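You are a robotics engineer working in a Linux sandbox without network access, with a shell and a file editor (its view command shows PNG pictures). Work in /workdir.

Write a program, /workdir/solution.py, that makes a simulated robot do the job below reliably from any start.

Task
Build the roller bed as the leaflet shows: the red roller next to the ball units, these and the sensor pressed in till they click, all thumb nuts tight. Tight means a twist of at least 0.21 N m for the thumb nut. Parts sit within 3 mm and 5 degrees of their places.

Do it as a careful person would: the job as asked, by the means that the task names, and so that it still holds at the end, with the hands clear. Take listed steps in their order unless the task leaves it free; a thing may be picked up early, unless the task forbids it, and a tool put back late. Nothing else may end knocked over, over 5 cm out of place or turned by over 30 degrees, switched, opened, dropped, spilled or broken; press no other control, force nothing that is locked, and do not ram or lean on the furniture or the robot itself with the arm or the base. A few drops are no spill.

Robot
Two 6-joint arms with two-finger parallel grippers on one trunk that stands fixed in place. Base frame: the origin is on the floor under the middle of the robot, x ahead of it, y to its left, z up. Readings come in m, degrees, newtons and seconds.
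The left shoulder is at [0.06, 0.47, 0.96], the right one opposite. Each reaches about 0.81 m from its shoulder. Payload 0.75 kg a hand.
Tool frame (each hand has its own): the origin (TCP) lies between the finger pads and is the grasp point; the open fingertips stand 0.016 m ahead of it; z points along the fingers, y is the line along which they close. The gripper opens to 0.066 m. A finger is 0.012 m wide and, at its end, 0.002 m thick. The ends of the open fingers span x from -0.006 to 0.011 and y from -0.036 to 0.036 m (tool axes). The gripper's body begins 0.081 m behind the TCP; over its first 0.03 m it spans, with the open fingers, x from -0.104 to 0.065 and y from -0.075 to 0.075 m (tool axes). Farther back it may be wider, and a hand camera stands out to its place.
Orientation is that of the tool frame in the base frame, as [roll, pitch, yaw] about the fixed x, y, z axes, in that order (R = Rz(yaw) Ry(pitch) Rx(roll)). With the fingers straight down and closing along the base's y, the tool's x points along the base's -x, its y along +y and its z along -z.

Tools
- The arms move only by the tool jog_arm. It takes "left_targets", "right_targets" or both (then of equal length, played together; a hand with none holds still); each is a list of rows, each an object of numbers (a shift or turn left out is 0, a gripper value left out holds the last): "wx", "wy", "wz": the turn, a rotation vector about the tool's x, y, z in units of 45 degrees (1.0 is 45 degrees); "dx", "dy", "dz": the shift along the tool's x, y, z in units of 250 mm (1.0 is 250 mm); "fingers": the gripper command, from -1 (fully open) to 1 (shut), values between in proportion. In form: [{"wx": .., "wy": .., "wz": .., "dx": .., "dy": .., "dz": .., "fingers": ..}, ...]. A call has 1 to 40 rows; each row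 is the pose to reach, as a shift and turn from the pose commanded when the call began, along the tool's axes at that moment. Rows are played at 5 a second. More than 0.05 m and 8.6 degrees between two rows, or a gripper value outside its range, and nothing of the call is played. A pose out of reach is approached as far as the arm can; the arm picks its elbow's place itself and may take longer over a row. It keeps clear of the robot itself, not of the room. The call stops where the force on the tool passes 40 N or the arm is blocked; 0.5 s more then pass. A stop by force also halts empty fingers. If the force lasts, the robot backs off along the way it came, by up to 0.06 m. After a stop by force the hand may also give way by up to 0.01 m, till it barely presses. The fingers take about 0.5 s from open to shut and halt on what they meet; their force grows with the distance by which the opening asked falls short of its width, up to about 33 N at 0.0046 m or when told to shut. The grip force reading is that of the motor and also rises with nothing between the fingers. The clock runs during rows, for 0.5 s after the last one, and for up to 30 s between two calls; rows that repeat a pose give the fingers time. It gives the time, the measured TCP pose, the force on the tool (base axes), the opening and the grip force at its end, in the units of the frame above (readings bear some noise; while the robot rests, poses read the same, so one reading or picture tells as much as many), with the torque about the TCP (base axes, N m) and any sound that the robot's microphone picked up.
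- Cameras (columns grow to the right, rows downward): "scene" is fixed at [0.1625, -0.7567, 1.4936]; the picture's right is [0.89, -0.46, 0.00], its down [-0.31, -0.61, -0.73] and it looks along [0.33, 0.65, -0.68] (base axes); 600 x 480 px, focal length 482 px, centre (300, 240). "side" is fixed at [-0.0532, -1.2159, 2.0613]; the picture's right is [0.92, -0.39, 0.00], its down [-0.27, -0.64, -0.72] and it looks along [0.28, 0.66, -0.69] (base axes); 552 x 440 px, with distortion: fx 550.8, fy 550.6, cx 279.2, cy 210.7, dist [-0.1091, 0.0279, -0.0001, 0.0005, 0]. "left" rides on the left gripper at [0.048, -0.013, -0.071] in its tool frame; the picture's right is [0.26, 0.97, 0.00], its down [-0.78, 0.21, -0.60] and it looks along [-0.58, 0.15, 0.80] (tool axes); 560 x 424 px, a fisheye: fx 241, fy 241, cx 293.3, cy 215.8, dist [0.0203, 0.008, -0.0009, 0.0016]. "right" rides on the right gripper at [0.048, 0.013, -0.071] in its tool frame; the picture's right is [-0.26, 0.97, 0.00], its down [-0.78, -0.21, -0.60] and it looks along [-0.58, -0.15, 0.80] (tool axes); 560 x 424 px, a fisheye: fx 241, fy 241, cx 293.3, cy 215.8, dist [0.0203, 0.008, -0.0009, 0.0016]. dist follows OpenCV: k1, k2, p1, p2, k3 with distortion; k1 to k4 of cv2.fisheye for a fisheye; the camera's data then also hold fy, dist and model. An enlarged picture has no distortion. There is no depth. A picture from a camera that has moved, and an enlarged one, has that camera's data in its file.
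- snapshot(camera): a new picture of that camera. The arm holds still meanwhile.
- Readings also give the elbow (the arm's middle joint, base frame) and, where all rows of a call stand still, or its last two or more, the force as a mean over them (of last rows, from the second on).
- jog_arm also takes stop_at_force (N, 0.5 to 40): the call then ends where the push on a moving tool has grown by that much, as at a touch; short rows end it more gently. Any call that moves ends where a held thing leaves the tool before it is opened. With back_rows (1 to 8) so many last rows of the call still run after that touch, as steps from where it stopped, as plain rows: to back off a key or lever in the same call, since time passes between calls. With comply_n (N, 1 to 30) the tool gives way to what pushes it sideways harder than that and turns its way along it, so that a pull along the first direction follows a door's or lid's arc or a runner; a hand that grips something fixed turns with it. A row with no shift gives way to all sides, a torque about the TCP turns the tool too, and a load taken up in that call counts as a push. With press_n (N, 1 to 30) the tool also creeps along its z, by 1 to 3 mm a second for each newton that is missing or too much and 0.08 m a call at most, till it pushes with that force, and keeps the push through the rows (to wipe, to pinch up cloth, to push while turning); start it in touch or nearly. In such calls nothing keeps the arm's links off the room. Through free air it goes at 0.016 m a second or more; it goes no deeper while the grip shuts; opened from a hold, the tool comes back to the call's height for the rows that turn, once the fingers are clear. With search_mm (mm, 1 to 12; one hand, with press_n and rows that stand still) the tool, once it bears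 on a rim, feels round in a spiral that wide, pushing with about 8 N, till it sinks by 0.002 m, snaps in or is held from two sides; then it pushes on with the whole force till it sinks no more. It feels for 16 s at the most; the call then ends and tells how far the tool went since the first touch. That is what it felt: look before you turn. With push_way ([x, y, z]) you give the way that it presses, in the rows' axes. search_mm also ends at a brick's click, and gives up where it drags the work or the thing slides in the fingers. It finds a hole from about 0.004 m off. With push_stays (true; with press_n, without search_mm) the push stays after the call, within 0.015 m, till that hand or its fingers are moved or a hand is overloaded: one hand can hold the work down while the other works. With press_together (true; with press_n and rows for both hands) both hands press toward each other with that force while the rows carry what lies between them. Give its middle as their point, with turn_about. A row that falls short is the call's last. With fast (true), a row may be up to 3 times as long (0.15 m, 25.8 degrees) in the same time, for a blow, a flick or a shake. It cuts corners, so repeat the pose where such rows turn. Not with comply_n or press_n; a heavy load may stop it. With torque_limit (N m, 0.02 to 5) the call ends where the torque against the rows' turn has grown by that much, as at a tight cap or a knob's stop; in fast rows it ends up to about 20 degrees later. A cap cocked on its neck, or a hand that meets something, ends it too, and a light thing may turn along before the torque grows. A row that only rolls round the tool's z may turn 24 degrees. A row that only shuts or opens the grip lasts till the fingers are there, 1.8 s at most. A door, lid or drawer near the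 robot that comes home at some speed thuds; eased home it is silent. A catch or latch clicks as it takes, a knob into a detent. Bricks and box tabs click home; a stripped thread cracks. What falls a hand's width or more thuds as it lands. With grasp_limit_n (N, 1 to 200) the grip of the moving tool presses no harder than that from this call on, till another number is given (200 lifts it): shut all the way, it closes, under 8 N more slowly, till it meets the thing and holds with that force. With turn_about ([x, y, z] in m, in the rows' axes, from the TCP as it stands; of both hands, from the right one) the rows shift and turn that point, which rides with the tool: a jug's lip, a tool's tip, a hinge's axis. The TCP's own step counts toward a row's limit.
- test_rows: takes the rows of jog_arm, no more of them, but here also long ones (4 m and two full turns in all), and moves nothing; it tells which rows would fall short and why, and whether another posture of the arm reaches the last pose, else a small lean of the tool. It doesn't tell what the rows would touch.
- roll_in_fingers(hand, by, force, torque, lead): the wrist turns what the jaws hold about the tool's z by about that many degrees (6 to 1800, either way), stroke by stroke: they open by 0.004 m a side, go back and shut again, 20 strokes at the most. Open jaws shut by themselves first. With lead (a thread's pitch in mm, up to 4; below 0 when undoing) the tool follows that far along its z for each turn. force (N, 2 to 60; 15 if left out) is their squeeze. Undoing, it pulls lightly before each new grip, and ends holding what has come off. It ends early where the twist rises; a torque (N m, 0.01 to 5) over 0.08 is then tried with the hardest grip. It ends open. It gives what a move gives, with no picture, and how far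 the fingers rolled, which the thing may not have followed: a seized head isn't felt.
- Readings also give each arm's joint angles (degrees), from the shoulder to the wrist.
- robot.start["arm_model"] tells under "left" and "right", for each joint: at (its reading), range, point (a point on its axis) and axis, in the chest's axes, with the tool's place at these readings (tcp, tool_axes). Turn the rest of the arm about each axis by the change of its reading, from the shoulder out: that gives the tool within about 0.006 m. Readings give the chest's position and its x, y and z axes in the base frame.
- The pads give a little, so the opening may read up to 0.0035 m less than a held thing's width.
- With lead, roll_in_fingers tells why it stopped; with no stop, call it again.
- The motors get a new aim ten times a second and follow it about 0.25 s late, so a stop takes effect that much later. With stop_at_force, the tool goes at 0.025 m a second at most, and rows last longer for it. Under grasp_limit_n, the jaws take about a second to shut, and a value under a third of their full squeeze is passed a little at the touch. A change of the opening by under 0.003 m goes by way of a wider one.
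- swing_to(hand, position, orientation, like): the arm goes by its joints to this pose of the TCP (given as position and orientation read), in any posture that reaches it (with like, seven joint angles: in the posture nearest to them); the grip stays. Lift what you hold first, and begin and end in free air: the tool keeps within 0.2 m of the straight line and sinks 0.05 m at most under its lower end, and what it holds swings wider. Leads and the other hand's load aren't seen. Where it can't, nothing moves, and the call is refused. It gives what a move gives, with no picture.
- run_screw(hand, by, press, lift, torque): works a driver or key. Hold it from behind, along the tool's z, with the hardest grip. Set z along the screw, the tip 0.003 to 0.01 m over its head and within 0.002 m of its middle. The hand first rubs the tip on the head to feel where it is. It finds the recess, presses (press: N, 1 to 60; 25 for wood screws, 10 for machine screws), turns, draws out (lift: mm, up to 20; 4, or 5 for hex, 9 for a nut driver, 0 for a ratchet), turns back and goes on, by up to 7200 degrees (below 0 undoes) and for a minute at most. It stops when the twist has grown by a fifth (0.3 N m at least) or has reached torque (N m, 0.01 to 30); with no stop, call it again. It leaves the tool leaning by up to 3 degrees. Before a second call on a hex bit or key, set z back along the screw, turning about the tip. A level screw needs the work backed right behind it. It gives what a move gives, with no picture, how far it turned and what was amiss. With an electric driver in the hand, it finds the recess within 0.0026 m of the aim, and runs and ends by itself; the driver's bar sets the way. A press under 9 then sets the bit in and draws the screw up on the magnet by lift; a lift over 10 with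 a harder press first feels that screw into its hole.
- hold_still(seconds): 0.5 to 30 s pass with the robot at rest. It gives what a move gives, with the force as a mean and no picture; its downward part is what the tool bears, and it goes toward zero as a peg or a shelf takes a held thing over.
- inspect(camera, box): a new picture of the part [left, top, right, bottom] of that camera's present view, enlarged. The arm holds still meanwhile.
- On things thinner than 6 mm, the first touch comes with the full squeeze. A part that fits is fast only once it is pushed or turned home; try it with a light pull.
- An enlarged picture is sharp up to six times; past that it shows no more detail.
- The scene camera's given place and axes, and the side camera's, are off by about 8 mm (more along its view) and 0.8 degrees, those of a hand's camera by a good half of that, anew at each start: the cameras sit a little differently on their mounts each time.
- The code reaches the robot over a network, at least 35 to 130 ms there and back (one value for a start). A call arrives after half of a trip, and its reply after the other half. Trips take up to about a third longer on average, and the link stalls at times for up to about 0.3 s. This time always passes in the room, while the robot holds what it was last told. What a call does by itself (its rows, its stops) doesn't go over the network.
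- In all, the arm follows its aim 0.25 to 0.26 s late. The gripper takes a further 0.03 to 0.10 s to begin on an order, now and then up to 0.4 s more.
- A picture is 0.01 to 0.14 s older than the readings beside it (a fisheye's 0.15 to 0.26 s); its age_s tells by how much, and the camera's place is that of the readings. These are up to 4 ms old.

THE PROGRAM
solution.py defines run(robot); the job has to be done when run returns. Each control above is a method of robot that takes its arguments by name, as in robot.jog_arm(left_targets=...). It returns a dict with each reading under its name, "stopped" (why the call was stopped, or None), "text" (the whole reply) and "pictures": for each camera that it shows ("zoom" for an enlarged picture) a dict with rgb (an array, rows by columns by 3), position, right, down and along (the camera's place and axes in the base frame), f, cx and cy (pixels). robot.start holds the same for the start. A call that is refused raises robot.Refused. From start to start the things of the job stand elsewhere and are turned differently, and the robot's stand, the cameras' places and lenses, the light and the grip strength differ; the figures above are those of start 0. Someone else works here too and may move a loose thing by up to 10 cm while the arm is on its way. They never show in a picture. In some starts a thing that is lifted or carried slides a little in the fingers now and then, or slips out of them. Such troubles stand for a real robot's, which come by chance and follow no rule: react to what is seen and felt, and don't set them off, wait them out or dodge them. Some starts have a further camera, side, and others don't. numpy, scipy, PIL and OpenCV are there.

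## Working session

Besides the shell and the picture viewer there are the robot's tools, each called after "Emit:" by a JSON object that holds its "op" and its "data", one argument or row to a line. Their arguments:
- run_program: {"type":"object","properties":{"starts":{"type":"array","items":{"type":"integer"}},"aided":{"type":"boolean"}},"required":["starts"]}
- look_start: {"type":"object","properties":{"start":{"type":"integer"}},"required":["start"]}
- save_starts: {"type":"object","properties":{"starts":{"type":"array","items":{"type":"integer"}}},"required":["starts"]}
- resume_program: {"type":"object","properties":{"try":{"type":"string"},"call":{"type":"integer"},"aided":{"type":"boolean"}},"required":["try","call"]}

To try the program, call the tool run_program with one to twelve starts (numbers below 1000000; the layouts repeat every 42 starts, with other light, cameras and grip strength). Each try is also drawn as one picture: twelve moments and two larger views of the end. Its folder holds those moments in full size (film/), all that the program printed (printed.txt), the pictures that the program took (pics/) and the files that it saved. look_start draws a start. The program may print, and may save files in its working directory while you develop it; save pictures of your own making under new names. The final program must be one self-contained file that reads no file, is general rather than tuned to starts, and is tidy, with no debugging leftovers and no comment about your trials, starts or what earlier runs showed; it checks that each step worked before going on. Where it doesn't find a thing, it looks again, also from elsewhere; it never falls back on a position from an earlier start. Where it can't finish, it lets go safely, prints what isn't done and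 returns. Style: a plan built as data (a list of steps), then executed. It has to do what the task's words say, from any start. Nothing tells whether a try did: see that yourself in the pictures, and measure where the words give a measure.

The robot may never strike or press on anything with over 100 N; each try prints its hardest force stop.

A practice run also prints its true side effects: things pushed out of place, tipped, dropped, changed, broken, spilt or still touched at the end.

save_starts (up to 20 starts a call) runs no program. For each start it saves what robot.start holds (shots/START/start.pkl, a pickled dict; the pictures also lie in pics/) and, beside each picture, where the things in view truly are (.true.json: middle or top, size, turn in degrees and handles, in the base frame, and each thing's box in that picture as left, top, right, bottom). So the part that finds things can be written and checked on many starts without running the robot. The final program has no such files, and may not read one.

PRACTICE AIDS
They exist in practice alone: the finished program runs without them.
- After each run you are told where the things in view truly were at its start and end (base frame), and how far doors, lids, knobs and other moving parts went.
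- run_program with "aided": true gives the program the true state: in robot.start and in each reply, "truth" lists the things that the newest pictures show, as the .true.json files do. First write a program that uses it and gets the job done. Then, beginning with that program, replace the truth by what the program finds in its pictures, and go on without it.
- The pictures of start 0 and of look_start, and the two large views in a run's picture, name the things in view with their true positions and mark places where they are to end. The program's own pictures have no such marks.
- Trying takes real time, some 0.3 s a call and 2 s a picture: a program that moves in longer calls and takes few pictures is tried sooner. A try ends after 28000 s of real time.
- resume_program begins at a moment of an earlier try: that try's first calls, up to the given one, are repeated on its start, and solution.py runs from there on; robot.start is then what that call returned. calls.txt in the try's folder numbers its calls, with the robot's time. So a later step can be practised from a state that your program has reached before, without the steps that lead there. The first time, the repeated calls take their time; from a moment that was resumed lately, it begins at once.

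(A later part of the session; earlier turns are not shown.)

```bash
cd /workdir && cat src/a_base.py src/c_arm.py
```

```text
"""Builds the roller bed: sensor, ball units, rollers, guide rails, thumb nuts."""
import collections
import contextlib
import copy
import functools
import itertools

import cv2
import numpy as np
from scipy.spatial.transform import Rotation

MM = 0.001
DEG = np.pi / 180
UP = np.array([0.0, 0.0, 1.0])
HANDS = ("left", "right")
BENCH = 0.74


# ---------------------------------------------------------------- geometry

def unit(v):
    return v / (np.linalg.norm(v, axis=-1, keepdims=True) + 1e-12)


def norm(v):
    return float(np.linalg.norm(v))


def level(v):
    return unit(np.array([v[0], v[1], 0.0]))


def heading(v):
    return float(np.arctan2(v[1], v[0]))


def wrap(angle, period=2 * np.pi):
    return (angle + period / 2) % period - period / 2


def rot_x(a):
    c, s = np.cos(a), np.sin(a)
    return np.array([[1.0, 0, 0], [0, c, -s], [0, s, c]])


def rot_y(a):
    c, s = np.cos(a), np.sin(a)
    return np.array([[c, 0, s], [0, 1.0, 0], [-s, 0, c]])


def rot_z(a):
    c, s = np.cos(a), np.sin(a)
    return np.array([[c, -s, 0], [s, c, 0], [0, 0, 1.0]])


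def rot(vector):
    return cv2.Rodrigues(np.asarray(vector, float))[0]


def rotvec(matrix):
    return Rotation.from_matrix(matrix[:3, :3]).as_rotvec()


def rot_between(a, b):
    axis = np.cross(a, b)
    return rot(unit(axis) * np.arctan2(norm(axis), a @ b))


def pose(position=(0, 0, 0), turn=None):
    T = np.eye(4)
    T[:3, 3] = position
    if turn is not None:
        T[:3, :3] = turn
    return T


def inv(T):
    return pose(-T[:3, :3].T @ T[:3, 3], T[:3, :3].T)


def apply(T, points):
    return np.asarray(points, float) @ T[:3, :3].T + T[:3, 3]


def shifted(T, by):
    return pose(T[:3, 3] + by, T[:3, :3])


def nudged(T, twist):
    """T shifted by twist[:3] and turned about its own origin by twist[3:]."""
    return pose(T[:3, 3] + twist[:3], rot(twist[3:]) @ T[:3, :3])


def twist_between(A, B):
    return np.r_[B[:3, 3] - A[:3, 3], rotvec(B[:3, :3] @ A[:3, :3].T)]


def turned_about(T, point, turn):
    return pose(point + turn @ (T[:3, 3] - point), turn @ T[:3, :3])


def axes_from(z, y):
    x = unit(np.cross(y, z))
    return np.column_stack([x, np.cross(unit(z), x), unit(z)])


# ---------------------------------------------------------------- arms

UPPER_ARM = np.array([0.05955, 0.0, 0.3])
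FOREARM = 0.3
WRIST_TO_TCP = 0.1997
JOINT_LOW = np.array([-100, -100, 18, -170, 10, -173]) * DEG
JOINT_HIGH = np.array([170, 68.5, 170, 170, 123, 173]) * DEG
PLAY = np.array([0.14, 0.3, 0.42, 0.18, 0.25, 0.18]) * DEG   # how far friction keeps a joint behind its command
LOADED_PLAY = np.array([0.0, 0.07, 0.0, 0.0, 0.0, 0.0]) * DEG
SAG = np.array([0.0, 0.15, 0.14, 0.0, 0.0, 0.0]) * DEG       # droop for each N m of the arm's own weight
STIFFNESS = np.array([78.0, 255, 227, 50, 120, 10.4])        # N m per radian
FULL_OPENING = 0.066
ROW_TIME = 0.2
LAST_RESORT = 30                                             # added to the cost of a pose that leaves little leeway
DOWN = rot_y(np.pi)
PAD = np.array([3.8, 0.0, 12.5]) * MM                        # where the fingertips pinch, in the tool frame


class Trouble(Exception):
    """A step did not work out."""


class Arm:
    """One arm. Its joint angles q are true ones: the readings plus the offsets found by calibration."""

    def __init__(self, robot, hand):
        self.robot, self.hand = robot, hand
        start = robot.start
        self.side = 1 if hand == "left" else -1
        self.signs = np.array([-self.side, 1, 1, -self.side, 1, -self.side])
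        self.shoulder = np.round(np.add(start["chest position"], start["arm_model"][hand]["point"][1]), 3)
        self.offsets = np.zeros(6)
        self.drift = np.zeros(3)
        self.load, self.tip = 0.0, PAD
        self.heard_click = False
        self.take(start)
        self.lens = View(start["pictures"][hand])
        self.mount = self.given_mount = inv(self.forward(self.read)) @ self.lens.pose
        self.command, self.anchored = self.forward(self.read), False

    def chain(self, q):
        """The tool's pose, and a point on and the direction of each joint's axis."""
        waist = rot_z(q[0])
        fore = waist @ rot_y(q[1] + q[2])
        wrist = fore @ rot_z(q[3]) @ rot_y(q[4])
        elbow = self.shoulder + waist @ rot_y(q[1]) @ UPPER_ARM
        centre = elbow + fore[:, 2] * FOREARM
        tool = pose(centre + wrist[:, 2] * WRIST_TO_TCP, wrist @ rot_z(q[5]))
        points = np.array([self.shoulder, self.shoulder, elbow, centre, centre, centre])
        return tool, points, np.array([UP, waist[:, 1], waist[:, 1], fore[:, 2], wrist[:, 1], wrist[:, 2]])

    def forward(self, q):
        return self.chain(q)[0]

    def jacobian(self, q, point=None):
        tool, points, axes = self.chain(q)
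        return np.vstack([np.cross(axes, (tool[:3, 3] if point is None else point) - points).T, axes.T])

    def weight_torques(self, q):
        tool, points, axes = self.chain(q)
        torques = np.zeros(6)
        for mass, centre, n in ((0.8, 0.3 * points[1] + 0.7 * points[2], 2),
                                (0.75, 0.4 * points[2] + 0.6 * points[3], 3),
                                (0.75, apply(tool, (-0.012, 0, -0.11)), 6)):
            lever = centre - points[:n]
            torques[:n] += 9.81 * mass * (lever[:, 0] * axes[:n, 1] - lever[:, 1] * axes[:n, 0])
        return torques

    def solve_all(self, poses):
        """The joint angles for each of many tool poses; not-a-number where one is out of reach."""
        x, y, z = (poses[:, :3, 3] - poses[:, :3, 2] * WRIST_TO_TCP - self.shoulder).T
        upper, crook = norm(UPPER_ARM), np.arctan2(UPPER_ARM[0], UPPER_ARM[2])
        cosine = np.clip((x * x + y * y + z * z - upper ** 2 - FOREARM ** 2) / (2 * upper * FOREARM), -1, 1)
        waist, bend = np.arctan2(y, x), np.arccos(cosine)
        lean = np.arctan2(np.hypot(x, y), z) - np.arctan2(FOREARM * np.sin(bend), upper + FOREARM * cosine)
        c, s, cf, sf = np.cos(waist), np.sin(waist), np.cos(lean + bend), np.sin(lean + bend)
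        M = np.array([[c * cf, s * cf, -sf], [-s, c, 0 * c], [c * sf, s * sf, cf]]).transpose(2, 0, 1) @ poses[:, :3, :3]
        q = np.column_stack([waist, lean - crook, bend + crook, np.arctan2(M[:, 1, 2], M[:, 0, 2]),
                             np.arccos(np.clip(M[:, 2, 2], -1, 1)), np.arctan2(M[:, 2, 1], -M[:, 2, 0])])
        q[np.any((q - self.offsets < JOINT_LOW) | (q - self.offsets > JOINT_HIGH), axis=1)] = np.nan
        return q

    def solve(self, T):
        q = self.solve_all(T[None])[0]
        return None if np.isnan(q[0]) else q

    def strain(self, poses):
        """How awkward each pose is for the arm; infinite where too little leeway is left."""
        q = self.solve_all(poses) / DEG
        with np.errstate(invalid="ignore"):
            excess = np.column_stack([(q[:, 1] - 57) / 9, (50 - q[:, 2]) / 20, (q[:, 2] - 140) / 20,
                                      (np.abs(q[:, 3]) - 100) / 55, (45 - q[:, 4]) / 25, (q[:, 4] - 100) / 16,
                                      (np.abs(q[:, 5]) - 125) / 40])
            cost = (np.maximum(excess, 0) ** 2).sum(1) + np.abs(q[:, 3]) / 250 + np.abs(q[:, 5]) / 400
            return np.where(excess.max(1) < 1.15, cost + LAST_RESORT * (excess.max(1) > 1), np.inf)

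    def take(self, reply):
        """Notes a reply's readings; the pose read sharpens the rounded joint angles."""
        def reading(name):
            return reply[f"{self.hand}_{name}"]
        rough = np.delete(reading("joint angles"), 2) * self.signs * DEG
        seen = pose(reading("position"), Rotation.from_euler("xyz", reading("orientation"), degrees=True).as_matrix())
        weights = np.repeat([6.0, 1.0], 3)
        A = np.vstack([self.jacobian(rough) * weights[:, None], np.eye(6)])
        gap = twist_between(self.forward(rough), seen) * weights
        self.read = rough + np.linalg.lstsq(A, np.r_[gap, np.zeros(6)], rcond=None)[0]
        self.opening = reading("opening")
        self.force = np.array(reply.get(f"{self.hand}_mean force", reading("wrist_force")), float)
        self.torque = np.array(reading("torque"), float)
        self.reply = reply
        self.heard_click |= "snap" in reply["text"]

    @property
    def q(self):
        return self.read + self.offsets

    @property
    def tool(self):
        return self.forward(self.q)

    def aim(self, q, push=None):
        """The command under which the joints rest at q free of friction, pushing with a wrench at the TCP."""
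        wrench = np.r_[0, 0, self.load, 0, 0, 0] + (0 if push is None else push)
        return q - self.offsets - SAG * self.weight_torques(q) + self.jacobian(q).T @ wrench / STIFFNESS

    def joints_for(self, T):
        q = self.solve(T)
        if q is None:
            dbg("unreachable", T[:3, 3], T[:3, 2], self.q / DEG)
            raise Trouble(f"a pose is out of the {self.hand} arm's reach")
        return q

    def along(self, path, opening=None, push=None, rest=1):
        """Commands that lead the joints along a path, ahead of their friction, and leave them relaxed."""
        commands, last, lead = [], self.q, np.zeros(6)
        for q in path:
            lead = np.clip(lead + (q - last) / (0.06 * DEG), -1, 1)
            commands.append((self.aim(q, push) + lead * (PLAY + LOADED_PLAY * abs(self.weight_torques(q))), opening))
            last = q
        return commands + [commands[-1]] * rest + [(self.aim(last, push), opening)] * (rest > 0)

    def line(self, T, steps, begin=None):
        """Joint angles along the straight way to a pose."""
        begin = self.tool if begin is None else begin
        way = twist_between(begin, T)
        return [self.joints_for(nudged(begin, way * k / steps)) for k in range(1, steps + 1)]

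    def steps_to(self, T, speed):
        way = twist_between(self.tool, T)
        return int(max(norm(way[:3]) / (speed * ROW_TIME), norm(way[3:]) / (7 * DEG))) + 1

    def miss(self, T):
        """How far the tip, the point of the hand or its load that matters, is from where this pose puts it."""
        return apply(T, self.tip) - apply(self.tool, self.tip)

    def anchor(self):
        """Makes the commanded pose known again after a stop. The hand has to be in free air."""
        if not self.anchored:
            self.swing(self.aim(self.q))

    def swing(self, joints):
        T = self.forward(joints)
        self.take(self.robot.swing_to(
            hand=self.hand, position=T[:3, 3].tolist(), like=np.insert(joints * self.signs / DEG, 2, 0).tolist(),
            orientation=Rotation.from_matrix(T[:3, :3]).as_euler("xyz", degrees=True).tolist()))
        self.anchored, self.drift = not self.reply["stopped"], np.zeros(3)
        self.command = T if self.anchored else self.forward(self.read)

    def look(self, at=None, radius=0.05):
        """A picture of the hand camera; with at, an enlarged one of that radius round that point."""
        camera = self.tool @ self.mount
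        if at is None:
            picture = self.robot.snapshot(camera=self.hand)["pictures"][self.hand]
        else:
            self.lens.pose = camera
            half = np.clip(self.lens.focal[0] * np.arctan2(radius, norm(at - camera[:3, 3])), 45, 150)
            size = np.array(self.lens.usable.shape[::-1])
            middle = np.clip(self.lens.project(at), half, size - half)
            box = [int(v) for v in np.r_[middle - half, middle + half]]
            picture = self.robot.inspect(camera=self.hand, box=box)["pictures"]["zoom"]
        view = View(picture)
        view.pose, view.read = camera, self.read
        for piece in finger_pieces(self.opening, 1.0):
            view.blank(apply(self.tool, piece))
        return view


def play(commands, **options):
    """Plays lists of (joint command, opening), one for each arm, as rows. Returns why it was stopped."""
    arms = list(commands)
    most = (25.5 if options.get("fast") else 8.55) * DEG
    rows, last = [], [arm.command for arm in arms]
    for stage in zip(*commands.values()):
        goals = [shifted(arm.forward(joints), arm.drift) for arm, (joints, _) in zip(arms, stage)]
        ways = [twist_between(a, b) for a, b in zip(last, goals)]
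        n = int(max(max(norm(way[:3]) / 0.048, norm(way[3:]) / (0.96 * most)) for way in ways)) + 1
        rows += [[(nudged(a, way * k / n), opening) for a, way, (_, opening) in zip(last, ways, stage)]
                 for k in range(1, n + 1)]
        last = goals
    while rows:
        moves = np.array([[twist_between(np.eye(4), inv(arm.command) @ goal) for arm, (goal, _) in zip(arms, row)]
                          for row in rows[:40]])
        jumps = np.linalg.norm(np.diff(moves[:, :, 3:], axis=0), axis=2).max(1, initial=0) > most
        count = 1 + int(np.argmax(np.r_[jumps, True]))
        targets = {f"{arm.hand}_targets": [as_row(moves[k, i], rows[k][i][1]) for k in range(count)]
                   for i, arm in enumerate(arms)}
        reply = arms[0].robot.jog_arm(**targets, **options)
        for arm, (goal, _) in zip(arms, rows[count - 1]):
            arm.take(reply)
            arm.command = goal
            if reply["stopped"]:
                arm.command, arm.drift, arm.anchored = arm.forward(arm.read), np.zeros(3), False
        if reply["stopped"]:
            return reply["stopped"]
        rows = rows[count:]
    return None


def as_row(move, opening):
    row = dict(zip(("dx", "dy", "dz", "wx", "wy", "wz"), np.r_[move[:3] / 0.25, move[3:] / (45 * DEG)].tolist()))
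    if opening is not None:
        row["fingers"] = float(np.clip(1 - 2 * opening / FULL_OPENING, -1, 1))
    return row


def move(commands, **options):
    stopped = play(commands, **options)
    if stopped:
        raise Trouble(stopped)


def glide(goals, speed=0.05, opening=None, push=None, rest=2):
    """Moves each tool straight to its goal."""
    steps = max(arm.steps_to(T, speed) for arm, T in goals.items())
    move({arm: arm.along(arm.line(T, steps), opening, push, rest) for arm, T in goals.items()})


def rub(goals, push, phase):
    """Slides each tool to and fro through its goal under a push, so that what it holds drops in where it fits."""
    a = np.linspace(0, np.pi, 36)[1:]
    petals = 2.8 * MM * np.sin(5 * a)[:, None] * np.c_[np.cos(a + phase), np.sin(a + phase), 0 * a]
    glide(goals, 0.012, push=push, rest=1)
    move({arm: arm.along([arm.joints_for(shifted(T, by)) for by in petals], push=push) for arm, T in goals.items()})


def set_fingers(arms, opening, rows=3, **options):
    move({arm: [(arm.aim(arm.q), opening)] * rows for arm in arms}, **options)


def settle(goals, across=0.6 * MM, upward=1.5 * MM, tries=6):
    """Corrects arms in free air till each tip is read that near its goal; later tries ask for less."""
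    for k in range(tries):
        commands, leeway = {}, max(1, k / 5)
        for arm, T in goals.items():
            miss = arm.miss(T)
            if norm(miss[:2]) > leeway * across or abs(miss[2]) > upward:
                arm.drift = np.clip(arm.drift + 0.3 * miss, -4 * MM, 4 * MM)
                commands[arm] = arm.along([arm.joints_for(T)], rest=2)
        if not commands:
            break
        move(commands)


def hull_points(corners, n=6):
    """Points on all lines between the corners of a convex body, in metres."""
    corners = np.array(corners, float) * MM
    i, j = np.triu_indices(len(corners), 1)
    return (corners[i] + (corners[j] - corners[i]) * np.linspace(0, 1, n)[:, None, None]).reshape(-1, 3)


# A finger's sections from the tip back, in mm of the tool frame: z, x from and to, y beyond half the opening.
FINGER = [(16, -1.1, 8.7, 0.1, 1.9), (-5, -8.7, 13, 2.2, 10.8), (-25, -16, 17, 4.2, 19.7),
          (-42, -22.3, 21, 6, 24), (-50, -26, 28, 6.5, 25), (-60, -26, 28, 6.5, 25), (-81, -22, 18, 7, 26)]


def finger_pieces(opening, grow=0.0):
    return [hull_points([(x, side * (opening / MM / 2 + y), z + grow) for z, x0, x1, y0, y1 in pair
                         for x in (x0 - grow, x1 + grow) for y in (y0 - grow, y1 + grow)], 4)
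            for side in (-1, 1) for pair in zip(FINGER, FINGER[1:])]


def finger_outline(opening):
    shape = Shape(2)
    for side in (-1, 1):
        inner = [(x0, side * (opening / MM / 2 + y0), z) for z, x0, _, y0, _ in FINGER[:4]]
        outer = [(x1, side * (opening / MM / 2 + y1), z) for z, _, x1, _, y1 in FINGER[:3]]
        shape.lines((outer[0][0], *inner[0][1:]), *inner)
        shape.lines(*outer)
    return shape


@functools.lru_cache(maxsize=None)
def hand_points(opening_mm):
    """Points on the hand in the tool frame, and the berth that each is given."""
    table = np.array(FINGER[::-1])
    fingers = []
    for z in np.r_[16:-14:-3, -14:-82:-8]:
        x0, x1, y0, y1 = (np.interp(z, table[:, 0], table[:, k]) for k in range(1, 5))
        fingers += [(x, side * (opening_mm / 2 + y), z) for x in np.linspace(x0, x1, 3 if z > 5 else 5)
                    for y in (y0, y1) for side in (-1, 1)]
    body = np.vstack([box_points((-30, 25), (-75, 75), (-110, -81), 20), box_points((40, 65), (-27, 27), (-92, -66)),
                      box_points((-115, 20), (-22, 22), (-150, -100), 25),
                      box_points((-35, 35), (-35, 35), (-235, -150), 40)])
    fingers = np.array(fingers) * MM
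    return np.vstack([fingers, body]), np.r_[0.03 * (0.016 - fingers[:, 2]), np.full(len(body), 3 * MM)]
```

```bash
cd /workdir && cat src/d_shapes.py src/f_cell.py
```

```text
# ---------------------------------------------------------------- the parts (mm; the frame's x points at its block)

SLOTS = [84, 32, -20, -72, -124]
STUD_X, STUD_Y, STUD_TOP = 150, 72, 72
WALL_TOP, BLOCK_TOP, HOLE_X, HOLE_Y = 45, 34, 140, 36
STEM, AXLE_HEIGHT, RAIL_HEIGHT = 10, 38, 14
NUT_SEAT, THREAD, LOBES = WALL_TOP + RAIL_HEIGHT, 6, 8


def frame_shape():
    shape = Shape(5)
    shape.box((-180, 180), (-95, 95), (0, 6))
    shape.rectangle((-180, 180), (-95, 95), 6)
    shape.box((112, 168), (-61, 61), (6, BLOCK_TOP))
    for x in (112, 168):
        for z in (6, BLOCK_TOP):
            shape.lines((x, -61, z), (x, 61, z))
    ends = [-170] + [x + side * 4.5 for x in SLOTS[::-1] for side in (-1, 1)] + [170]
    for side in (-1, 1):
        ys = (side * 61, side * 83)
        shape.box((-170, 170), ys, (6, BLOCK_TOP))
        shape.rectangle((-170, 170), ys, 6)
        for x in (-170, 170):
            for y in ys:
                shape.lines((x, y, 6), (x, y, BLOCK_TOP))
        for a, b in zip(ends[::2], ends[1::2]):
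            shape.box((a, b), ys, (BLOCK_TOP - 1, WALL_TOP - 1.8))
            shape.box((a + 1.7, b - 1.7), ys, (BLOCK_TOP, WALL_TOP))
            shape.rectangle((a + 1.7, b - 1.7), ys, WALL_TOP)
            for x in (a, b):
                shape.lines((x, ys[0], BLOCK_TOP), (x, ys[0], WALL_TOP - 1.8), (x, ys[1], WALL_TOP - 1.8),
                            (x, ys[1], BLOCK_TOP))
        for x in SLOTS:
            shape.rectangle((x - 4.5, x + 4.5), ys, BLOCK_TOP)
        for x in (-STUD_X, STUD_X):
            shape.cylinder(2.7, WALL_TOP, STUD_TOP, x, side * STUD_Y)
            shape.circle(2.2, STUD_TOP, x, side * STUD_Y)
    shape.spacing = 1.5 * MM
    for y, r in ((-HOLE_Y, 9.2), (0, 6.1), (HOLE_Y, 9.2)):
        shape.circle(r, BLOCK_TOP, HOLE_X, y)
    return shape


def nut_shape():
    shape = Shape(1.2)
    a = np.linspace(0, 2 * np.pi, 65)
    r = 13.13 + 0.87 * np.cos(LOBES * a)
    for z in (4.25, 17):
        shape.lines(*np.c_[r * np.cos(a), r * np.sin(a), z + 0 * a])
    shape.cylinder(13.1, 4.25, 17, outline=False)
    shape.cylinder(8.6, 0, 4.25)
    for r, z in ((3.3, 17), (3.3, 0), (8.6, 0.4), (8.6, 4.2)):
        shape.circle(r, z)
    return shape


def sensor_shape():
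    shape = Shape(1.2)
    shape.cylinder(9, 10, 25.3)
    shape.cylinder(6, 0, 10)
    for r, z in ((5, 0), (6, 9.95), (9, 10), (9, 25.3), (8.1, 26.1), (4.95, 26.4)):
        shape.circle(r, z)
    return shape


def ball_unit_shape():
    shape = Shape(1.2)
    shape.cylinder(12, 10, 19.85)
    shape.cylinder(9, 1, 10)
    for r, z0, z1 in ((8, 0, 1), (7.85, 19.85, 22.6), (5, 22.6, 28.6)):
        shape.cylinder(r, z0, z1, outline=False)
    for r, z in ((8, 0), (9, 9.95), (12, 10), (12, 19.85), (7.85, 22.6)):
        shape.circle(r, z)
    shape.balls.append((22.3 * MM, 7.7 * MM))
    return shape


def roller_shape():
    shape = Shape(2.5)
    shape.cylinder(16, -59.2, 59.2)
    for side in (-1, 1):
        shape.cylinder(3.8, *sorted((side * 59.2, side * 75.3)))
        for r, z in ((16, 59.2), (14.4, 60.2), (3.8, 60.6), (3, 76)):
            shape.circle(r, side * z)
    return shape


def rail_shape():
    shape = Shape(3)
    shape.box((-162, 162), (-10, 10), (0, 14))
    shape.box((-165, 165), (-7, 7), (0, 14))
    for z in (0.2, 13.8):
        shape.rounded(165, 10, 4, z)
    for x in (-STUD_X, STUD_X):
        shape.circle(3.5, 14, x)
    return shape


def board_shape():
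    shape = Shape(5)
    shape.box((-101, 101), (-70, 70), (0, 16))
    shape.box((-105, 105), (-66, 66), (0, 16))
    for z in (0, 16):
        shape.rounded(105, 70, 8, z)
    for x, r in ((-60, 10), (0, 7), (60, 10)):
        shape.circle(r, 16, x, 35)
    return shape


def rest_shape():
    shape = Shape(5)
    shape.box((-122.5, 122.5), (-65, 65), (0, 5))
    shape.rounded(122.5, 65, 8, 5)
    for side in (-1, 1):
        for x in np.arange(-125, 126, 50):
            shape.box(np.clip((x - 12, x + 12), -117, 117), (side * 38, side * 50), (5, 11))
    return shape


def leaflet_shape():
    """The origin is the middle of its front foot; x points to its back."""
    shape = Shape(8)
    shape.lines((0, -210, 1), (0, 210, 1), (125, 210, 265), (125, -210, 265), (0, -210, 1))
    for k in range(12):
        shape.box((125 * (k + 1) / 12, 193), (-210, 210), (265 * k / 12, 265 * (k + 1) / 12))
    return shape


def backdrop_shape():
    """The wall behind the bench with its bins, from the middle of the frame and with a margin."""
    shape = Shape(8)
    shape.box((380, 420), (-900, 900), (0, 700))
    shape.box((260, 420), (-900, 900), (180, 700))
    return shape


def deck_shape():
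    """The deck that the arms stand on, from the robot's origin and with a margin."""
    shape = Shape(8)
    shape.box((60, 183), (-620, 620), (700, 838))
    return shape


class Kind:
    """A sort of thing: its shape, how many there are, the colour and width of its first solid, and its weight."""

    def __init__(self, name, shape, count=1, colour=GREY, width=0.0, weight=0.0):
        self.name, self.shape, self.count, self.colour = name, shape, count, colour
        self.width, self.weight = width * MM, weight
        self.solids = shape.solids()
        self.skin = np.vstack(self.solids)
        self.low, self.high = self.skin.min(0), self.skin.max(0)
        self.middle = (self.low + self.high) / 2
        self.radius = float(np.linalg.norm(self.skin - self.middle, axis=1).max())


FRAME = Kind("frame", frame_shape())
BOARD = Kind("board", board_shape())
REST = Kind("roller rest", rest_shape())
LEAFLET = Kind("leaflet", leaflet_shape())
BACKDROP = Kind("backdrop", backdrop_shape())
DECK = Kind("deck", deck_shape())
SENSOR = Kind("sensor", sensor_shape(), 1, YELLOW, 18, 0.2)
BALL_UNIT = Kind("ball unit", ball_unit_shape(), 2, GREY, 24, 0.5)
NUT = Kind("thumb nut", nut_shape(), 4, BLUE, 27, 0.2)
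RED_ROLLER = Kind("red roller", roller_shape(), 1, RED, 31.5, 1.5)
STEEL_ROLLER = Kind("steel roller", RED_ROLLER.shape, 4, GREY, 31.5, 1.5)
RAIL = Kind("guide rail", rail_shape(), 2, GREY, 20, 1.0)
PEGS, ROLLERS = (SENSOR, BALL_UNIT), (RED_ROLLER, STEEL_ROLLER)
SMALL = (NUT, *PEGS)


class Thing:
    def __init__(self, kind, T):
        self.kind, self.pose, self.built_in, self.tries = kind, T, False, 0

    @property
    def middle(self):
        return apply(self.pose, self.kind.middle)

    @property
    def axis(self):
        return self.pose[:3, 2 if self.kind in SMALL + ROLLERS else 0]

    def distance(self, points, within=0.03):
        """The points' distances from the thing, as far as they are under the given one."""
        own, distances = apply(inv(self.pose), points), np.full(len(points), within)
        near = np.all((own > self.kind.low - within) & (own < self.kind.high + within), axis=1)
        if near.any():
            distances[near] = np.minimum(self.kind.shape.distance(own[near]), within)
        return distances


# ---------------------------------------------------------------- the work cell: what is where, and moving about in it

WRIST_REACH = 0.598
# Where along the frame (mm), from how far (m), and aside, slant and roll (degrees).
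CALIBRATION_VIEWS = [(60, 0.3, 0, 20, 0), (120, 0.22, -50, 45, -20), (100, 0.22, 45, 45, 35), (120, 0.22, 0, 60, 0),
                     (120, 0.22, 0, 25, -60), (120, 0.24, -20, 30, -130), (100, 0.24, 0, 25, 60),
                     (120, 0.24, 20, 30, 130)]


def leaning(azimuth, lean):
    """Fingers down, then leant so that they point along the azimuth; the jaws stay level."""
    return rot_z(azimuth) @ rot_y(-lean) @ DOWN


def pinch(point, turn):
    return pose(point - turn @ PAD, turn)


def within_reach(arm, T):
    """T, drawn toward the shoulder as far as the arm's length demands."""
    wrist = T[:3, 3] - T[:3, 2] * WRIST_TO_TCP - arm.shoulder
    return shifted(T, level(wrist) * min(0.0, np.sqrt(max(WRIST_REACH ** 2 - wrist[2] ** 2, 0)) - norm(wrist[:2])))


def viewpoint(arm, point, distance, azimuth, slant, roll, above):
    """The tool pose that shows a point so far above the picture's middle, seen at a slant from the vertical."""
    sight = rot_z(azimuth) @ rot_y(-slant) @ -UP
    own = arm.mount[:3, :3] @ rot_x(above) @ UP
    turn = axes_from(sight, rot_z(azimuth)[:, 1]) @ rot_z(roll) @ axes_from(own, (0, 1.0, 0)).T
    return pose(point - sight * distance - turn @ arm.mount[:3, 3], turn)


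def home(arm):
    return pose(arm.shoulder + (0.25, arm.side * 0.06, 0.06), DOWN)


class Cell:
    def __init__(self, robot):
        self.robot = robot
        self.left, self.right = self.arms = [Arm(robot, hand) for hand in HANDS]
        self.calibration = Calibration(self.arms)
        self.things = []
        self.held = {}

    @property
    def frame(self):
        return self.calibration.frame

    def on_frame(self, x, y, z):
        return apply(self.frame, np.array([x, y, z]) * MM)

    def other(self, arm):
        return self.right if arm is self.left else self.left

    def standing(self, but=()):
        """Everything that is not in a hand."""
        carried = [thing for thing, _ in self.held.values()]
        return [Thing(FRAME, self.frame)] + [t for t in self.things if t not in carried and t not in but]

    def screens(self, thing=None):
        """What may hide a thing, or the frame, in a picture."""
        for arm, (carried, in_hand) in self.held.items():
            carried.pose = arm.tool @ in_hand
        if thing is None:
            return [(t.kind.shape, t.pose) for t in self.things
                    if t.kind.width and norm(t.middle - self.frame[:3, 3]) < 0.25]
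        return [(t.kind.shape, t.pose) for t in self.things + [Thing(FRAME, self.frame)] if t is not thing
                and t.kind not in (LEAFLET, BACKDROP, DECK)
                and norm(t.middle - thing.middle) < t.kind.radius + thing.kind.radius + 0.04]

    def gaps(self, points, but=()):
        """The distances of points from the bench and what stands on it; 3 cm counts as plenty."""
        distances = np.minimum(points[:, 2] - BENCH, 0.03)
        low, high = points.min(0), points.max(0)
        for thing in self.standing(but):
            middle = thing.middle
            if norm(middle - np.clip(middle, low, high)) < thing.kind.radius + 0.03:
                distances = np.minimum(distances, thing.distance(points) - 0.004 * (thing.kind is LEAFLET))
        return distances

    def hand_room(self, T, opening):
        points, berth = hand_points(round(opening / MM))
        return min(0.022, (self.gaps(apply(T, points)) - berth).min())

    def travel_room(self, arm, q, opening):
        T = arm.forward(q)
        room = self.hand_room(T, opening)
        if arm in self.held:
            thing, in_hand = self.held[arm]
            room = min(room, self.gaps(apply(T @ in_hand, thing.kind.skin)).min())
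        return room

    def way_to(self, arm, T, opening):
        """Joint angles along a way to a pose that keeps off everything, by way of higher and nearer places."""
        ends = [arm.tool, T]
        q_ends = [arm.q, arm.joints_for(T)]
        least = [self.travel_room(arm, q, opening) for q in q_ends]
        for rise, back in ((0, 0), (0.04, 0), (0.09, 0), (0.06, 0.08), (0.16, 0.04), (0.12, 0.16), (0.25, 0.2)):
            vias = [arm.solve(within_reach(arm, shifted(E, (-back * (E[0, 3] > 0.4), 0, rise * (E[2, 3] < 1.0)))))
                    for E in ends if rise]
            corners = [q_ends[0]] + [q for q in vias if q is not None] + [q_ends[1]]
            path = []
            for a, b in zip(corners, corners[1:]):
                way = twist_between(arm.forward(a), arm.forward(b))
                n = 1 + int(max(norm(way[:3]) / 0.03, np.abs(b - a).max() / (7 * DEG)))
                path += [a + (b - a) * k / n for k in range(1, n + 1)]

            def clear(q):
                place = arm.forward(q)[:3, 3]
                wanted = min(0.02, *(room - 2 * MM + 0.2 * norm(place - E[:3, 3]) for room, E in zip(least, ends)))
                return self.travel_room(arm, q, opening) >= wanted
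            if all(clear(q) for q in path):
                return path
        raise Trouble(f"the {arm.hand} hand finds no free way")

    def travel(self, arm, T, opening=None, alone=True):
        if alone:
            self.park(self.other(arm))
        arm.anchor()
        path = self.way_to(arm, T, max(arm.opening, opening or 0))
        path.insert(-1, path[-1] + 0.3 * ((path[-2] if len(path) > 1 else arm.q) - path[-1]))
        arm.drift *= 0.5
        move({arm: arm.along(path, opening, rest=2)})
        if norm(arm.miss(T)) > 0.012 or np.abs(arm.q - path[-1]).max() > 20 * DEG:
            arm.anchored = False
            raise Trouble(f"the {arm.hand} arm did not get to where it was sent")

    def park(self, arm):
        if norm(arm.miss(home(arm))) > 0.03:
            self.travel(arm, home(arm), alone=False)

    def nearer_arm(self, point):
        return self.left if point[1] > 0 else self.right

    def arm_at_hand(self, point):
        return min(self.arms, key=lambda arm: norm(arm.tool[:3, 3] - point) + norm(arm.shoulder - point))

    def face(self, arm, point, distance, aside=0, slant=15, roll=0, above=14):
        """Brings a hand's camera before a point, as near as can be to the view asked for (in degrees)."""
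        changes = [(a, s, d) for a in (0, -25, 25, -50, 50) for s in (0, 10, -10, 20, 30, 40) for d in (0, 0.05, 0.12)]
        for a, s, d in sorted(changes, key=lambda c: abs(c[0]) / 20 + abs(c[1]) / 10 + c[2] / 0.04):
            T = viewpoint(arm, point, distance + d, heading(point - arm.shoulder) + (aside + a) * DEG,
                          (slant + s) * DEG, roll * DEG, above * DEG)
            if (arm.strain(T[None])[0] < 1.5 and self.hand_room(T, FULL_OPENING) > 0.02
                    and self.hand_room(shifted(T, -0.04 * UP), FULL_OPENING) > 0.015):
                return self.travel(arm, T, FULL_OPENING)
        raise Trouble(f"the {arm.hand} camera cannot be brought before a place")

    def calibrate(self):
        """Finds the frame, and learns from pictures of it where the hands and their cameras truly are."""
        for arm in self.arms:
            arm.swing(arm.aim(arm.joints_for(home(arm))))
        set_fingers(self.arms, FULL_OPENING)
        for arm in self.arms:
            view = arm.look()
            view.usable[:] = 1
            self.calibration.sight_fingers(arm, view)
        pictures = [(self.right, self.find_frame(self.right))]
        self.things = [Thing(LEAFLET, pose(self.frame[:3, 3] + (0.09, y, 0))) for y in (-0.2, 0.2)]
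        for arm in (self.right, self.left):
            for x, distance, aside, slant, roll in CALIBRATION_VIEWS:
                with contextlib.suppress(Trouble):
                    self.face(arm, self.on_frame(-arm.side * x, -15, 30), distance, -arm.side * aside, slant,
                              -arm.side * roll, 18)
                    pictures.append((arm, self.sight_frame(arm)))
        self.calibration.review(pictures)
        self.things += [Thing(BACKDROP, pose(self.frame[:3, 3])), Thing(DECK, np.eye(4))]
        for arm in self.arms:
            dbg("calibrated", arm.hand, arm.offsets / DEG, self.frame[:3, 3] * 1000, np.round(self.calibration.misfits))
            if sum(sighting[0] is arm for sighting in self.calibration.sightings) < 5:
                raise Trouble(f"the {arm.hand} camera does not show the frame well enough")

    def find_frame(self, arm):
        for x, y, aside in ((0.52, -0.02, -12), (0.5, -0.15, 10), (0.5, 0.1, -20), (0.42, -0.02, 20)):
            guess = np.array([x, y, BENCH])
            self.face(arm, guess, 0.44, aside, 25, 0, 20)
            view = arm.look()
            poses = [pose(guess, rot_z(a * DEG)) for a in range(-106, -73, 4)]
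            fits = [fit_edges([view], FRAME.shape, T, [0.02, 0.02, 0.015, 0.05, 0.05, 0.05], (8, 6, 5, 4, 3, 2))
                    for T in search_edges(view, FRAME.shape, poses, grid(0.16, 0.2, 0.008))[:4]]
            fit = max(fits, key=lambda fit: fit.score)
            dbg("first", fit.score, fit.count, fit.pose[:3, 3] * 1000)
            if fit.score > 0.55 and fit.count > 500:
                self.calibration.begin(fit.pose)
                self.calibration.add(arm, view, fit)
                return view
        raise Trouble("the frame is not to be seen")

    def sight_frame(self, arm, at=None, radius=0.05):
        view = arm.look(at, radius)
        self.calibration.sight_frame(arm, view, self.screens())
        keep(view, "frame", items=[("FRAME", self.frame)])
        return view
```

```bash
cd /workdir && cat src/h_plan.py src/j_main.py dev.py exp/x0.py
```

```text
# ---------------------------------------------------------------- choosing grips

SPIN_STEP = 7.5
SPINS = np.array([pose(turn=rot_z(a * DEG)) for a in np.arange(0, 360, SPIN_STEP)])
END_OVER_END = pose(turn=rot_x(np.pi))
LEVEL_AXIS = rot_x(np.pi / 2)
RELAY_COST = 2.5


class Seat:
    """A place for a thing (mm, in the frame's axes), and the heights above it at which the thing may catch."""

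    def __init__(self, position, turn=None, ledges=()):
        self.pose, self.ledges = pose(np.multiply(position, MM), turn), [ledge * MM for ledge in ledges]
        self.holder = None


def hole(y):
    return Seat((HOLE_X, y, BLOCK_TOP - STEM), None, [STEM])


def slot(x):
    return Seat((x, 0, AXLE_HEIGHT), LEVEL_AXIS, [22])


def grip_on(kind, slant):
    """The tool's pose in the axes of a round thing that it grips at a slant (degrees) to the thing's axis."""
    turn = leaning(0, slant * DEG)
    if kind in ROLLERS:
        return pinch(turn[:, 2] * 4 * MM, turn)
    low, high = kind.shape.cylinders[0][3:]
    c, s = np.cos(slant * DEG), np.sin(slant * DEG)
    corner = (3.5 + 3.5 * abs(c) + 4.9 * abs(s)) * MM
    return pinch(UP * (low + corner if c > 0.55 else high - corner - MM if c < -0.55 else (low + high) / 2), turn)


def backed(T, distance):
    """The tool's pose drawn upward, as straight as the jaws allow."""
    return shifted(T, distance * unit(UP - T[:3, 1] * T[2, 1]))


def spun(kind, T, grip, either_end):
    """The tool poses that hold a round thing so, all round its axis."""
    if abs(T[2, 2]) < 0.99:
        T = pose(T[:3, 3], axes_from(T[:3, 2], np.cross(UP, T[:3, 2])))
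    ends = [np.eye(4), END_OVER_END] if either_end and kind in ROLLERS else [np.eye(4)]
    return np.concatenate([T @ end @ SPINS @ grip for end in ends])


class Planner(Lookout):
    """Works out how a thing is to be gripped, and where it has to be set down on its way."""

    def crowding(self, T, thing):
        """How cramped the open hand is round a thing (infinite if there is no room), and the opening to use."""
        for gap, least, extra in ((5.5, 1.0, 0), (3.5, 1.0, 1.0), (2.0, -0.5, LAST_RESORT)):
            opening = thing.kind.width + 2 * gap * MM
            points, berth = hand_points(round(opening / MM))
            gaps = self.gaps(np.vstack([apply(T, points), apply(backed(T, 0.02), points)]), [thing]) - np.tile(berth, 2)
            if gaps.min() > least * MM:
                return extra + np.log1p(0.25 * np.exp(-gaps / (3 * MM)).sum()), opening
            if gaps.min() < -4 * MM:
                break
        return np.inf, None

    def effort(self, arm, poses):
        """The cost of many tool poses, obstacles aside."""
        raised = poses.copy()
        raised[:, 2, 3] += 0.04
        lean, roll = np.arccos(-0.999999 * poses[:, 2, 2]) / DEG, np.abs(np.arcsin(0.999999 * poses[:, 2, 1])) / DEG
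        cost = arm.strain(poses) + 0.2 * arm.strain(raised) + (lean / 55) ** 2 + (roll / 28) ** 2
        return np.where((lean < 64) & (roll < 39), cost + LAST_RESORT * ((lean > 56) | (roll > 32)), np.inf)

    def best_of(self, arm, poses, thing):
        """Cost, pose and opening of the best among many tool poses at a thing."""
        best, efforts = (np.inf, None, None), self.effort(arm, poses)
        for k in np.argsort(efforts):
            if efforts[k] + 0.2 >= best[0]:
                break
            cost, opening = self.crowding(poses[k], thing)
            if efforts[k] + cost < best[0]:
                best = efforts[k] + cost, poses[k], opening
        return best

    def grips(self, thing, T, either_end=True):
        """For each arm and slant that will do, the best way to have the hand round the thing at this pose."""
        kind = thing.kind
        table = {(arm, slant): self.best_of(arm, spun(kind, T, grip_on(kind, slant), either_end), thing)
                 for arm in self.arms for slant in range(-175, 181, 5) if kind in SMALL or abs(abs(slant) - 90) <= 45}
        return {key: entry for key, entry in table.items() if entry[0] < np.inf}

    def free_places(self, thing, turns, handy):
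        """For each way to turn a thing, its pose on a spot of the bench that is near a handy place and has room."""
        kind, step, places = thing.kind, 5 * MM, []
        steps = grid(0.28, 0.6, step).reshape(113, -1, 3)
        spots = np.r_[self.frame[:2, 3], BENCH] + steps
        room = np.min([t.distance(spots.reshape(-1, 3) + 0.008 * UP, 0.04) for t in self.standing([thing])], axis=0)
        on_bench = (np.abs(steps[..., 0] + 0.025) < 0.16) & (np.abs(steps[..., 1]) < 0.52)
        for turn in turns:
            outline = np.round((kind.skin - kind.middle) @ turn[1::-1].T / step).astype(np.int32)
            footprint = cv2.fillConvexPoly(np.zeros((41, 41), np.uint8), cv2.convexHull(outline + 20), 1)
            least = cv2.erode(room.reshape(on_bench.shape), footprint) * on_bench
            best = np.argmin(np.linalg.norm(spots[..., :2] - handy, axis=-1) - 8 * least + 9 * (least < 0.012))
            places.append(laid(kind, turn, spots.reshape(-1, 3)[best]))
        return places

    def stations(self, thing):
        """Seats on free parts of the bench where a thing can be set down and gripped anew."""
        turns = [rot_z(a * DEG) @ LEVEL_AXIS for a in range(0, 180 if thing.kind in ROLLERS else 360, 45)]
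        places = [inv(self.frame) @ T for handy in ((0.25, 0), (0.42, 0.36 * np.sign(thing.middle[1])))
                  for T in self.free_places(thing, turns + [np.eye(3)] * (thing.kind in SMALL), handy)]
        return [Seat(T[:3, 3] / MM, T[:3, :3]) for T in places]

    def bridges(self, roller):
        """Seats across the two rails that lie before the frame, where one hand can leave a roller for the other."""
        seats, y = [], -165
        for x in range(-160, 161, 40):
            seat = Seat((x, y, RAIL_HEIGHT + 16), LEVEL_AXIS)
            halves = [np.array([self.on_frame(x + aside, y + end * d, RAIL_HEIGHT) for d in range(12, 56, 4)])
                      for end in (-1, 1) for aside in (-30, 30)]
            room = self.gaps(apply(self.frame @ seat.pose, roller.kind.skin) + 8 * MM * UP, [roller]).min()
            if room > 4 * MM and all(self.gaps(half, [roller]).min() < 2 * MM for half in halves):
                seats.append(seat)
        return seats

    def over_free_spot(self, arm):
        """A tool pose, leaning as now, that has the held thing a little above a free part of the bench."""
        thing, in_hand = self.held[arm]
        turns = (SPINS @ arm.tool @ in_hand)[:, :3, :3]
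        for handy in ((0.42, 0.25), (0.42, 0.45), (0.55, 0.4), (0.35, 0.1)):
            poses = np.array(self.free_places(thing, turns, np.multiply(handy, (1, arm.side))))
            cost, T, _ = self.best_of(arm, pose(6 * MM * UP) @ poses @ inv(in_hand), thing)
            if cost < LAST_RESORT:
                return shifted(T, 0.015 * UP)
        raise Trouble(f"there is no room to lay the {thing.kind.name} down")

    def next_leg(self, thing, goals, legs_so_far):
        """Arm, tool pose and opening for picking a thing up, and the seat to take it to next."""
        def leg(before, after):
            return min(((before[key][0] + after[key][0], key) for key in before if key in after),
                       key=lambda item: item[0], default=(np.inf, None))

        here = self.grips(thing, thing.pose, False)
        tables = {goal: self.grips(thing, self.frame @ goal.pose) for goal in goals}
        to_go, relay = dict.fromkeys(goals, 0.0), RELAY_COST * (1 + legs_so_far)
        if here and min(leg(here, table)[0] for table in tables.values()) > relay + 2.5:
            stops = self.stations(thing) + (self.bridges(thing) if thing.kind in ROLLERS else [])
            stops = [seat for seat in stops if not self.may_hide_a_part(apply(self.frame, seat.pose[:3, 3]))]
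            for seat in stops:
                tables[seat], to_go[seat] = self.grips(thing, self.frame @ seat.pose), np.inf
            for seat in 3 * stops:
                to_go[seat] = relay + min(leg(tables[seat], tables[other])[0] + to_go[other] for other in tables)
        seat = min(tables, key=lambda seat: leg(here, tables[seat])[0] + to_go[seat])
        cost, key = leg(here, tables[seat])
        if cost + to_go[seat] == np.inf:
            dbg("no leg", len(here), [len(t) for t in tables.values()], thing.pose)
            raise Trouble(f"there is no room to grip the {thing.kind.name}")
        dbg("leg", thing.kind.name, key[0].hand, key[1], "cost %.1f+%.1f" % (here[key][0], tables[seat][key][0]), "then %.1f" % to_go[seat], seat.pose[:3, 3] / MM, seat.pose[:3, 2])
        return key[0], here[key][1], here[key][2], seat

    def rail_grip(self, arm, rail, poses, cants=(0,)):
        """Cost, tool pose in the rail's axes and opening of a grip that serves one arm at all these poses."""
        ways = [(x, skew, lean, shallow, flip, cant) for x in (155, 140, 125, 105) for lean in range(0, 56, 5)
                for skew in ((0, 8, 15, 20, 25) if x == 155 else (0,)) for shallow in (0, 2.6)
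                for flip in (0, np.pi) for cant in cants]
        grips = np.array([pinch(np.array([-arm.side * x, 0, 8.5 + 2.5 * min(lean / 35, 1) + shallow]) * MM,
                                rot_x(cant * DEG) @ leaning((arm.side * (skew - 90) + 90) * DEG, lean * DEG)
                                @ rot_z(flip)) for x, skew, lean, shallow, flip, cant in ways])
        efforts = np.array([(skew / 12) ** 2 + abs(x - 130) / 80 + shallow + (cant / 10) ** 2
                            + (not flip) * max(lean - 30, 0) / 4 for x, skew, lean, shallow, flip, cant in ways])
        efforts += sum(self.effort(arm, T @ grips) for T in poses)
        best = np.inf, None, None
        for k in np.argsort(efforts):
            if efforts[k] >= best[0]:
                break
            costs, openings = zip(*(self.crowding(T @ grips[k], rail) for T in poses))
            if efforts[k] + sum(costs) < best[0]:
                best = efforts[k] + sum(costs), grips[k], min(openings)
                way = ways[k]
        if poses[0] is rail.pose: dbg("rail grip", arm.hand, best[0] < np.inf and way, "%.1f" % best[0])
        return best

    def rail_grips(self, rail, poses):
        """The cost of carrying a rail through these poses with both hands, and each hand's grip and opening."""
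        costs, grips, openings = zip(*(self.rail_grip(arm, rail, poses) for arm in self.arms))
        return sum(costs), dict(zip(self.arms, zip(grips, openings)))

    def strokes(self, nut, seated):
        """Arm, grip and range of spin (degrees) in which a nut on its stud is best turned."""
        best, T = (np.inf,), pose(seated[:3, 3])
        for arm in self.arms:
            for slant in range(-10, 51, 5):
                poses = T @ SPINS @ grip_on(NUT, slant)
                costs = [effort + self.crowding(P, nut)[0] if effort < np.inf else effort
                         for P, effort in zip(poses, self.effort(arm, poses))]
                for first in range(len(SPINS)):
                    for steps in (3, 9, 15, 21, 27):
                        cost = max((costs + costs)[first:first + steps + 1]) + 25 / steps
                        if cost < best[0]:
                            best = cost, arm, grip_on(NUT, slant), SPIN_STEP * first, SPIN_STEP * (first + steps)
        if best[0] == np.inf:
            raise Trouble("there is no room to turn the nut")
        dbg("strokes", best[1].hand, "%.1f slant %.0f" % (best[0], np.arcsin(best[2][0, 2]) / DEG), best[3:])
        return best[1:]


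# ---------------------------------------------------------------- the plan

ATTEMPTS = 10


class Step:
    """What is to be done, by which skill, with which kind of part, and where."""

    def __init__(self, name, skill, kind=None, seat=None):
        self.name, self.skill, self.kind, self.seat = name, skill, kind, seat
        self.attempts, self.ran = 0, False

    @property
    def done(self):
        return self.seat.holder is not None if self.seat else self.ran

    def carry_out(self, fitter):
        self.attempts += 1
        self.skill(fitter, *((self.kind, self.seat) if self.seat else ()))
        self.ran = True


def make_plan():
    sides, ends = (("far", 1), ("near", -1)), (("left", -1), ("right", 1))
    return [
        Step("find the frame", Fitter.calibrate),
        Step("find the leaflet", Fitter.find_leaflet),
        Step("find the parts", Fitter.find_parts),
        Step("press in the sensor", Fitter.fit_peg, SENSOR, hole(0)),
        *(Step(f"press in the {name} ball unit", Fitter.fit_peg, BALL_UNIT, hole(side * HOLE_Y))
          for name, side in sides),
        Step("lay in the red roller", Fitter.fit_roller, RED_ROLLER, slot(SLOTS[0])),
        *(Step(f"lay in steel roller {k}", Fitter.fit_roller, STEEL_ROLLER, slot(x))
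          for k, x in enumerate(SLOTS[1:], 1)),
        *(Step(f"put on the {name} guide rail", Fitter.fit_rail, RAIL,
               Seat((0, side * STUD_Y, WALL_TOP), None, [STUD_TOP - WALL_TOP, RAIL_HEIGHT])) for name, side in sides),
        *(Step(f"tighten the {name} {which} thumb nut", Fitter.fit_nut, NUT,
               Seat((end * STUD_X, side * STUD_Y, NUT_SEAT))) for name, side in sides for which, end in ends),
    ]


def run(robot):
    robot = Spy(robot)
    fitter, plan = Fitter(robot), make_plan()
    mishaps = (Trouble, robot.Refused, ValueError, cv2.error)
    while step := next((step for step in plan if not step.done), None):
        if step.attempts == ATTEMPTS:
            break
        try:
            dbg("STEP", step.name)
            robot.fitter = fitter
            step.carry_out(fitter)
        except mishaps as mishap:
            print(f"{step.name}: {mishap}")
            dbg("TROUBLE", mishap, *([__import__("traceback").format_exc()] * (not isinstance(mishap, Trouble))))
            with contextlib.suppress(*mishaps):
                fitter.recover([(step.kind, step.seat) for step in plan if step.seat])
    for withdraw in (fitter.free_hands, lambda: fitter.park(fitter.left), lambda: fitter.park(fitter.right)):
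        with contextlib.suppress(*mishaps):
            withdraw()
    undone = [step.name for step in plan if not step.done]
    print("Not done: " + "; ".join(undone) if undone else "The roller bed is built.")
import pickle,time,os
np.set_printoptions(precision=2,suppress=True,linewidth=200)
_LOG=open('log.txt','w');_NOW=[0,0]
def dbg(*a):
    print('[%d %.0f %.0f]'%(_NOW[0],_NOW[1],time.process_time()),*a,file=_LOG,flush=True)
class Spy:
    def __init__(s,robot):
        s._r=robot;s.start=dict(robot.start);s.Refused=robot.Refused;s.truth=list(robot.start.get('truth') or [])
        s.start['pictures']=dict(s.start.get('pictures') or {})
        for h in HANDS:
            if h not in s.start['pictures']: s.start['pictures'].update(s.snapshot(camera=h)['pictures'])
    def __getattr__(s,name):
        f=getattr(s._r,name)
        def call(**k):
            _NOW[0]+=1;r=f(**k);_NOW[1]=r.get('time',_NOW[1])
            if r.get('truth'): s.truth=r['truth']
            if r.get('stopped'): dbg('STOPPED',name,r['stopped'])
            for l in r['text'].split('\n'):
                if 'sound' in l or 'heard' in l: dbg('SOUND',l)
            return r
        return call
_VIEWS=[0]
def keep(view,tag,**extra):
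    os.makedirs('v',exist_ok=True);_VIEWS[0]+=1
    d={k:v for k,v in view.__dict__.items() if not k.startswith('_') and k not in('rgb','usable')}
    d.update(extra,jpg=cv2.imencode('.jpg',view.rgb,[cv2.IMWRITE_JPEG_QUALITY,97,cv2.IMWRITE_JPEG_SAMPLING_FACTOR,cv2.IMWRITE_JPEG_SAMPLING_FACTOR_444])[1],mask=cv2.imencode('.png',view.usable)[1],call=_NOW[0])
    pickle.dump(d,open('v/%03d_%s.pkl'%(_VIEWS[0],tag),'wb'))
KINDS={'steel roller':STEEL_ROLLER,'brake roller':RED_ROLLER,'guide rail':RAIL,'ball unit':BALL_UNIT,'pallet sensor':SENSOR,'thumb nut':NUT,'roller rest':REST,'nut board':BOARD}
NAMES={id(globals()[k]):k for k in 'FRAME BOARD REST LEAFLET SENSOR BALL_UNIT NUT RED_ROLLER STEEL_ROLLER RAIL'.split()}
def from_truth(ts):
    out=[]
    for t in ts:
        k=KINDS.get(t['name'])
        if k is None: continue
        R=rot_z(t['yaw']*DEG)
        if 'roller' in t['name'] and k is not REST: R=R@rot_x(np.pi/2)
        out.append(Thing(k,pose(np.array(t['centre'])-R@k.middle,R)))
    return out
def tw(A,B): return twist_between(A,B)*np.repeat([1000,1/DEG],3)
START=int(os.getcwd().split('start')[-1]) if 'start' in os.getcwd() else -1
def true_of(f,thing):
    for a,(t,h) in f.held.items(): t.pose=a.tool@h
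    c=[t for t in f.robot.truth if KINDS.get(t['name']) is thing.kind and norm(t['centre']-thing.middle)<0.03]
    return ['%s y%.0f t%s'%(np.round(apply(inv(f.frame),t['centre'])*1000),t['yaw'],t.get('tilt')) for t in c]
```

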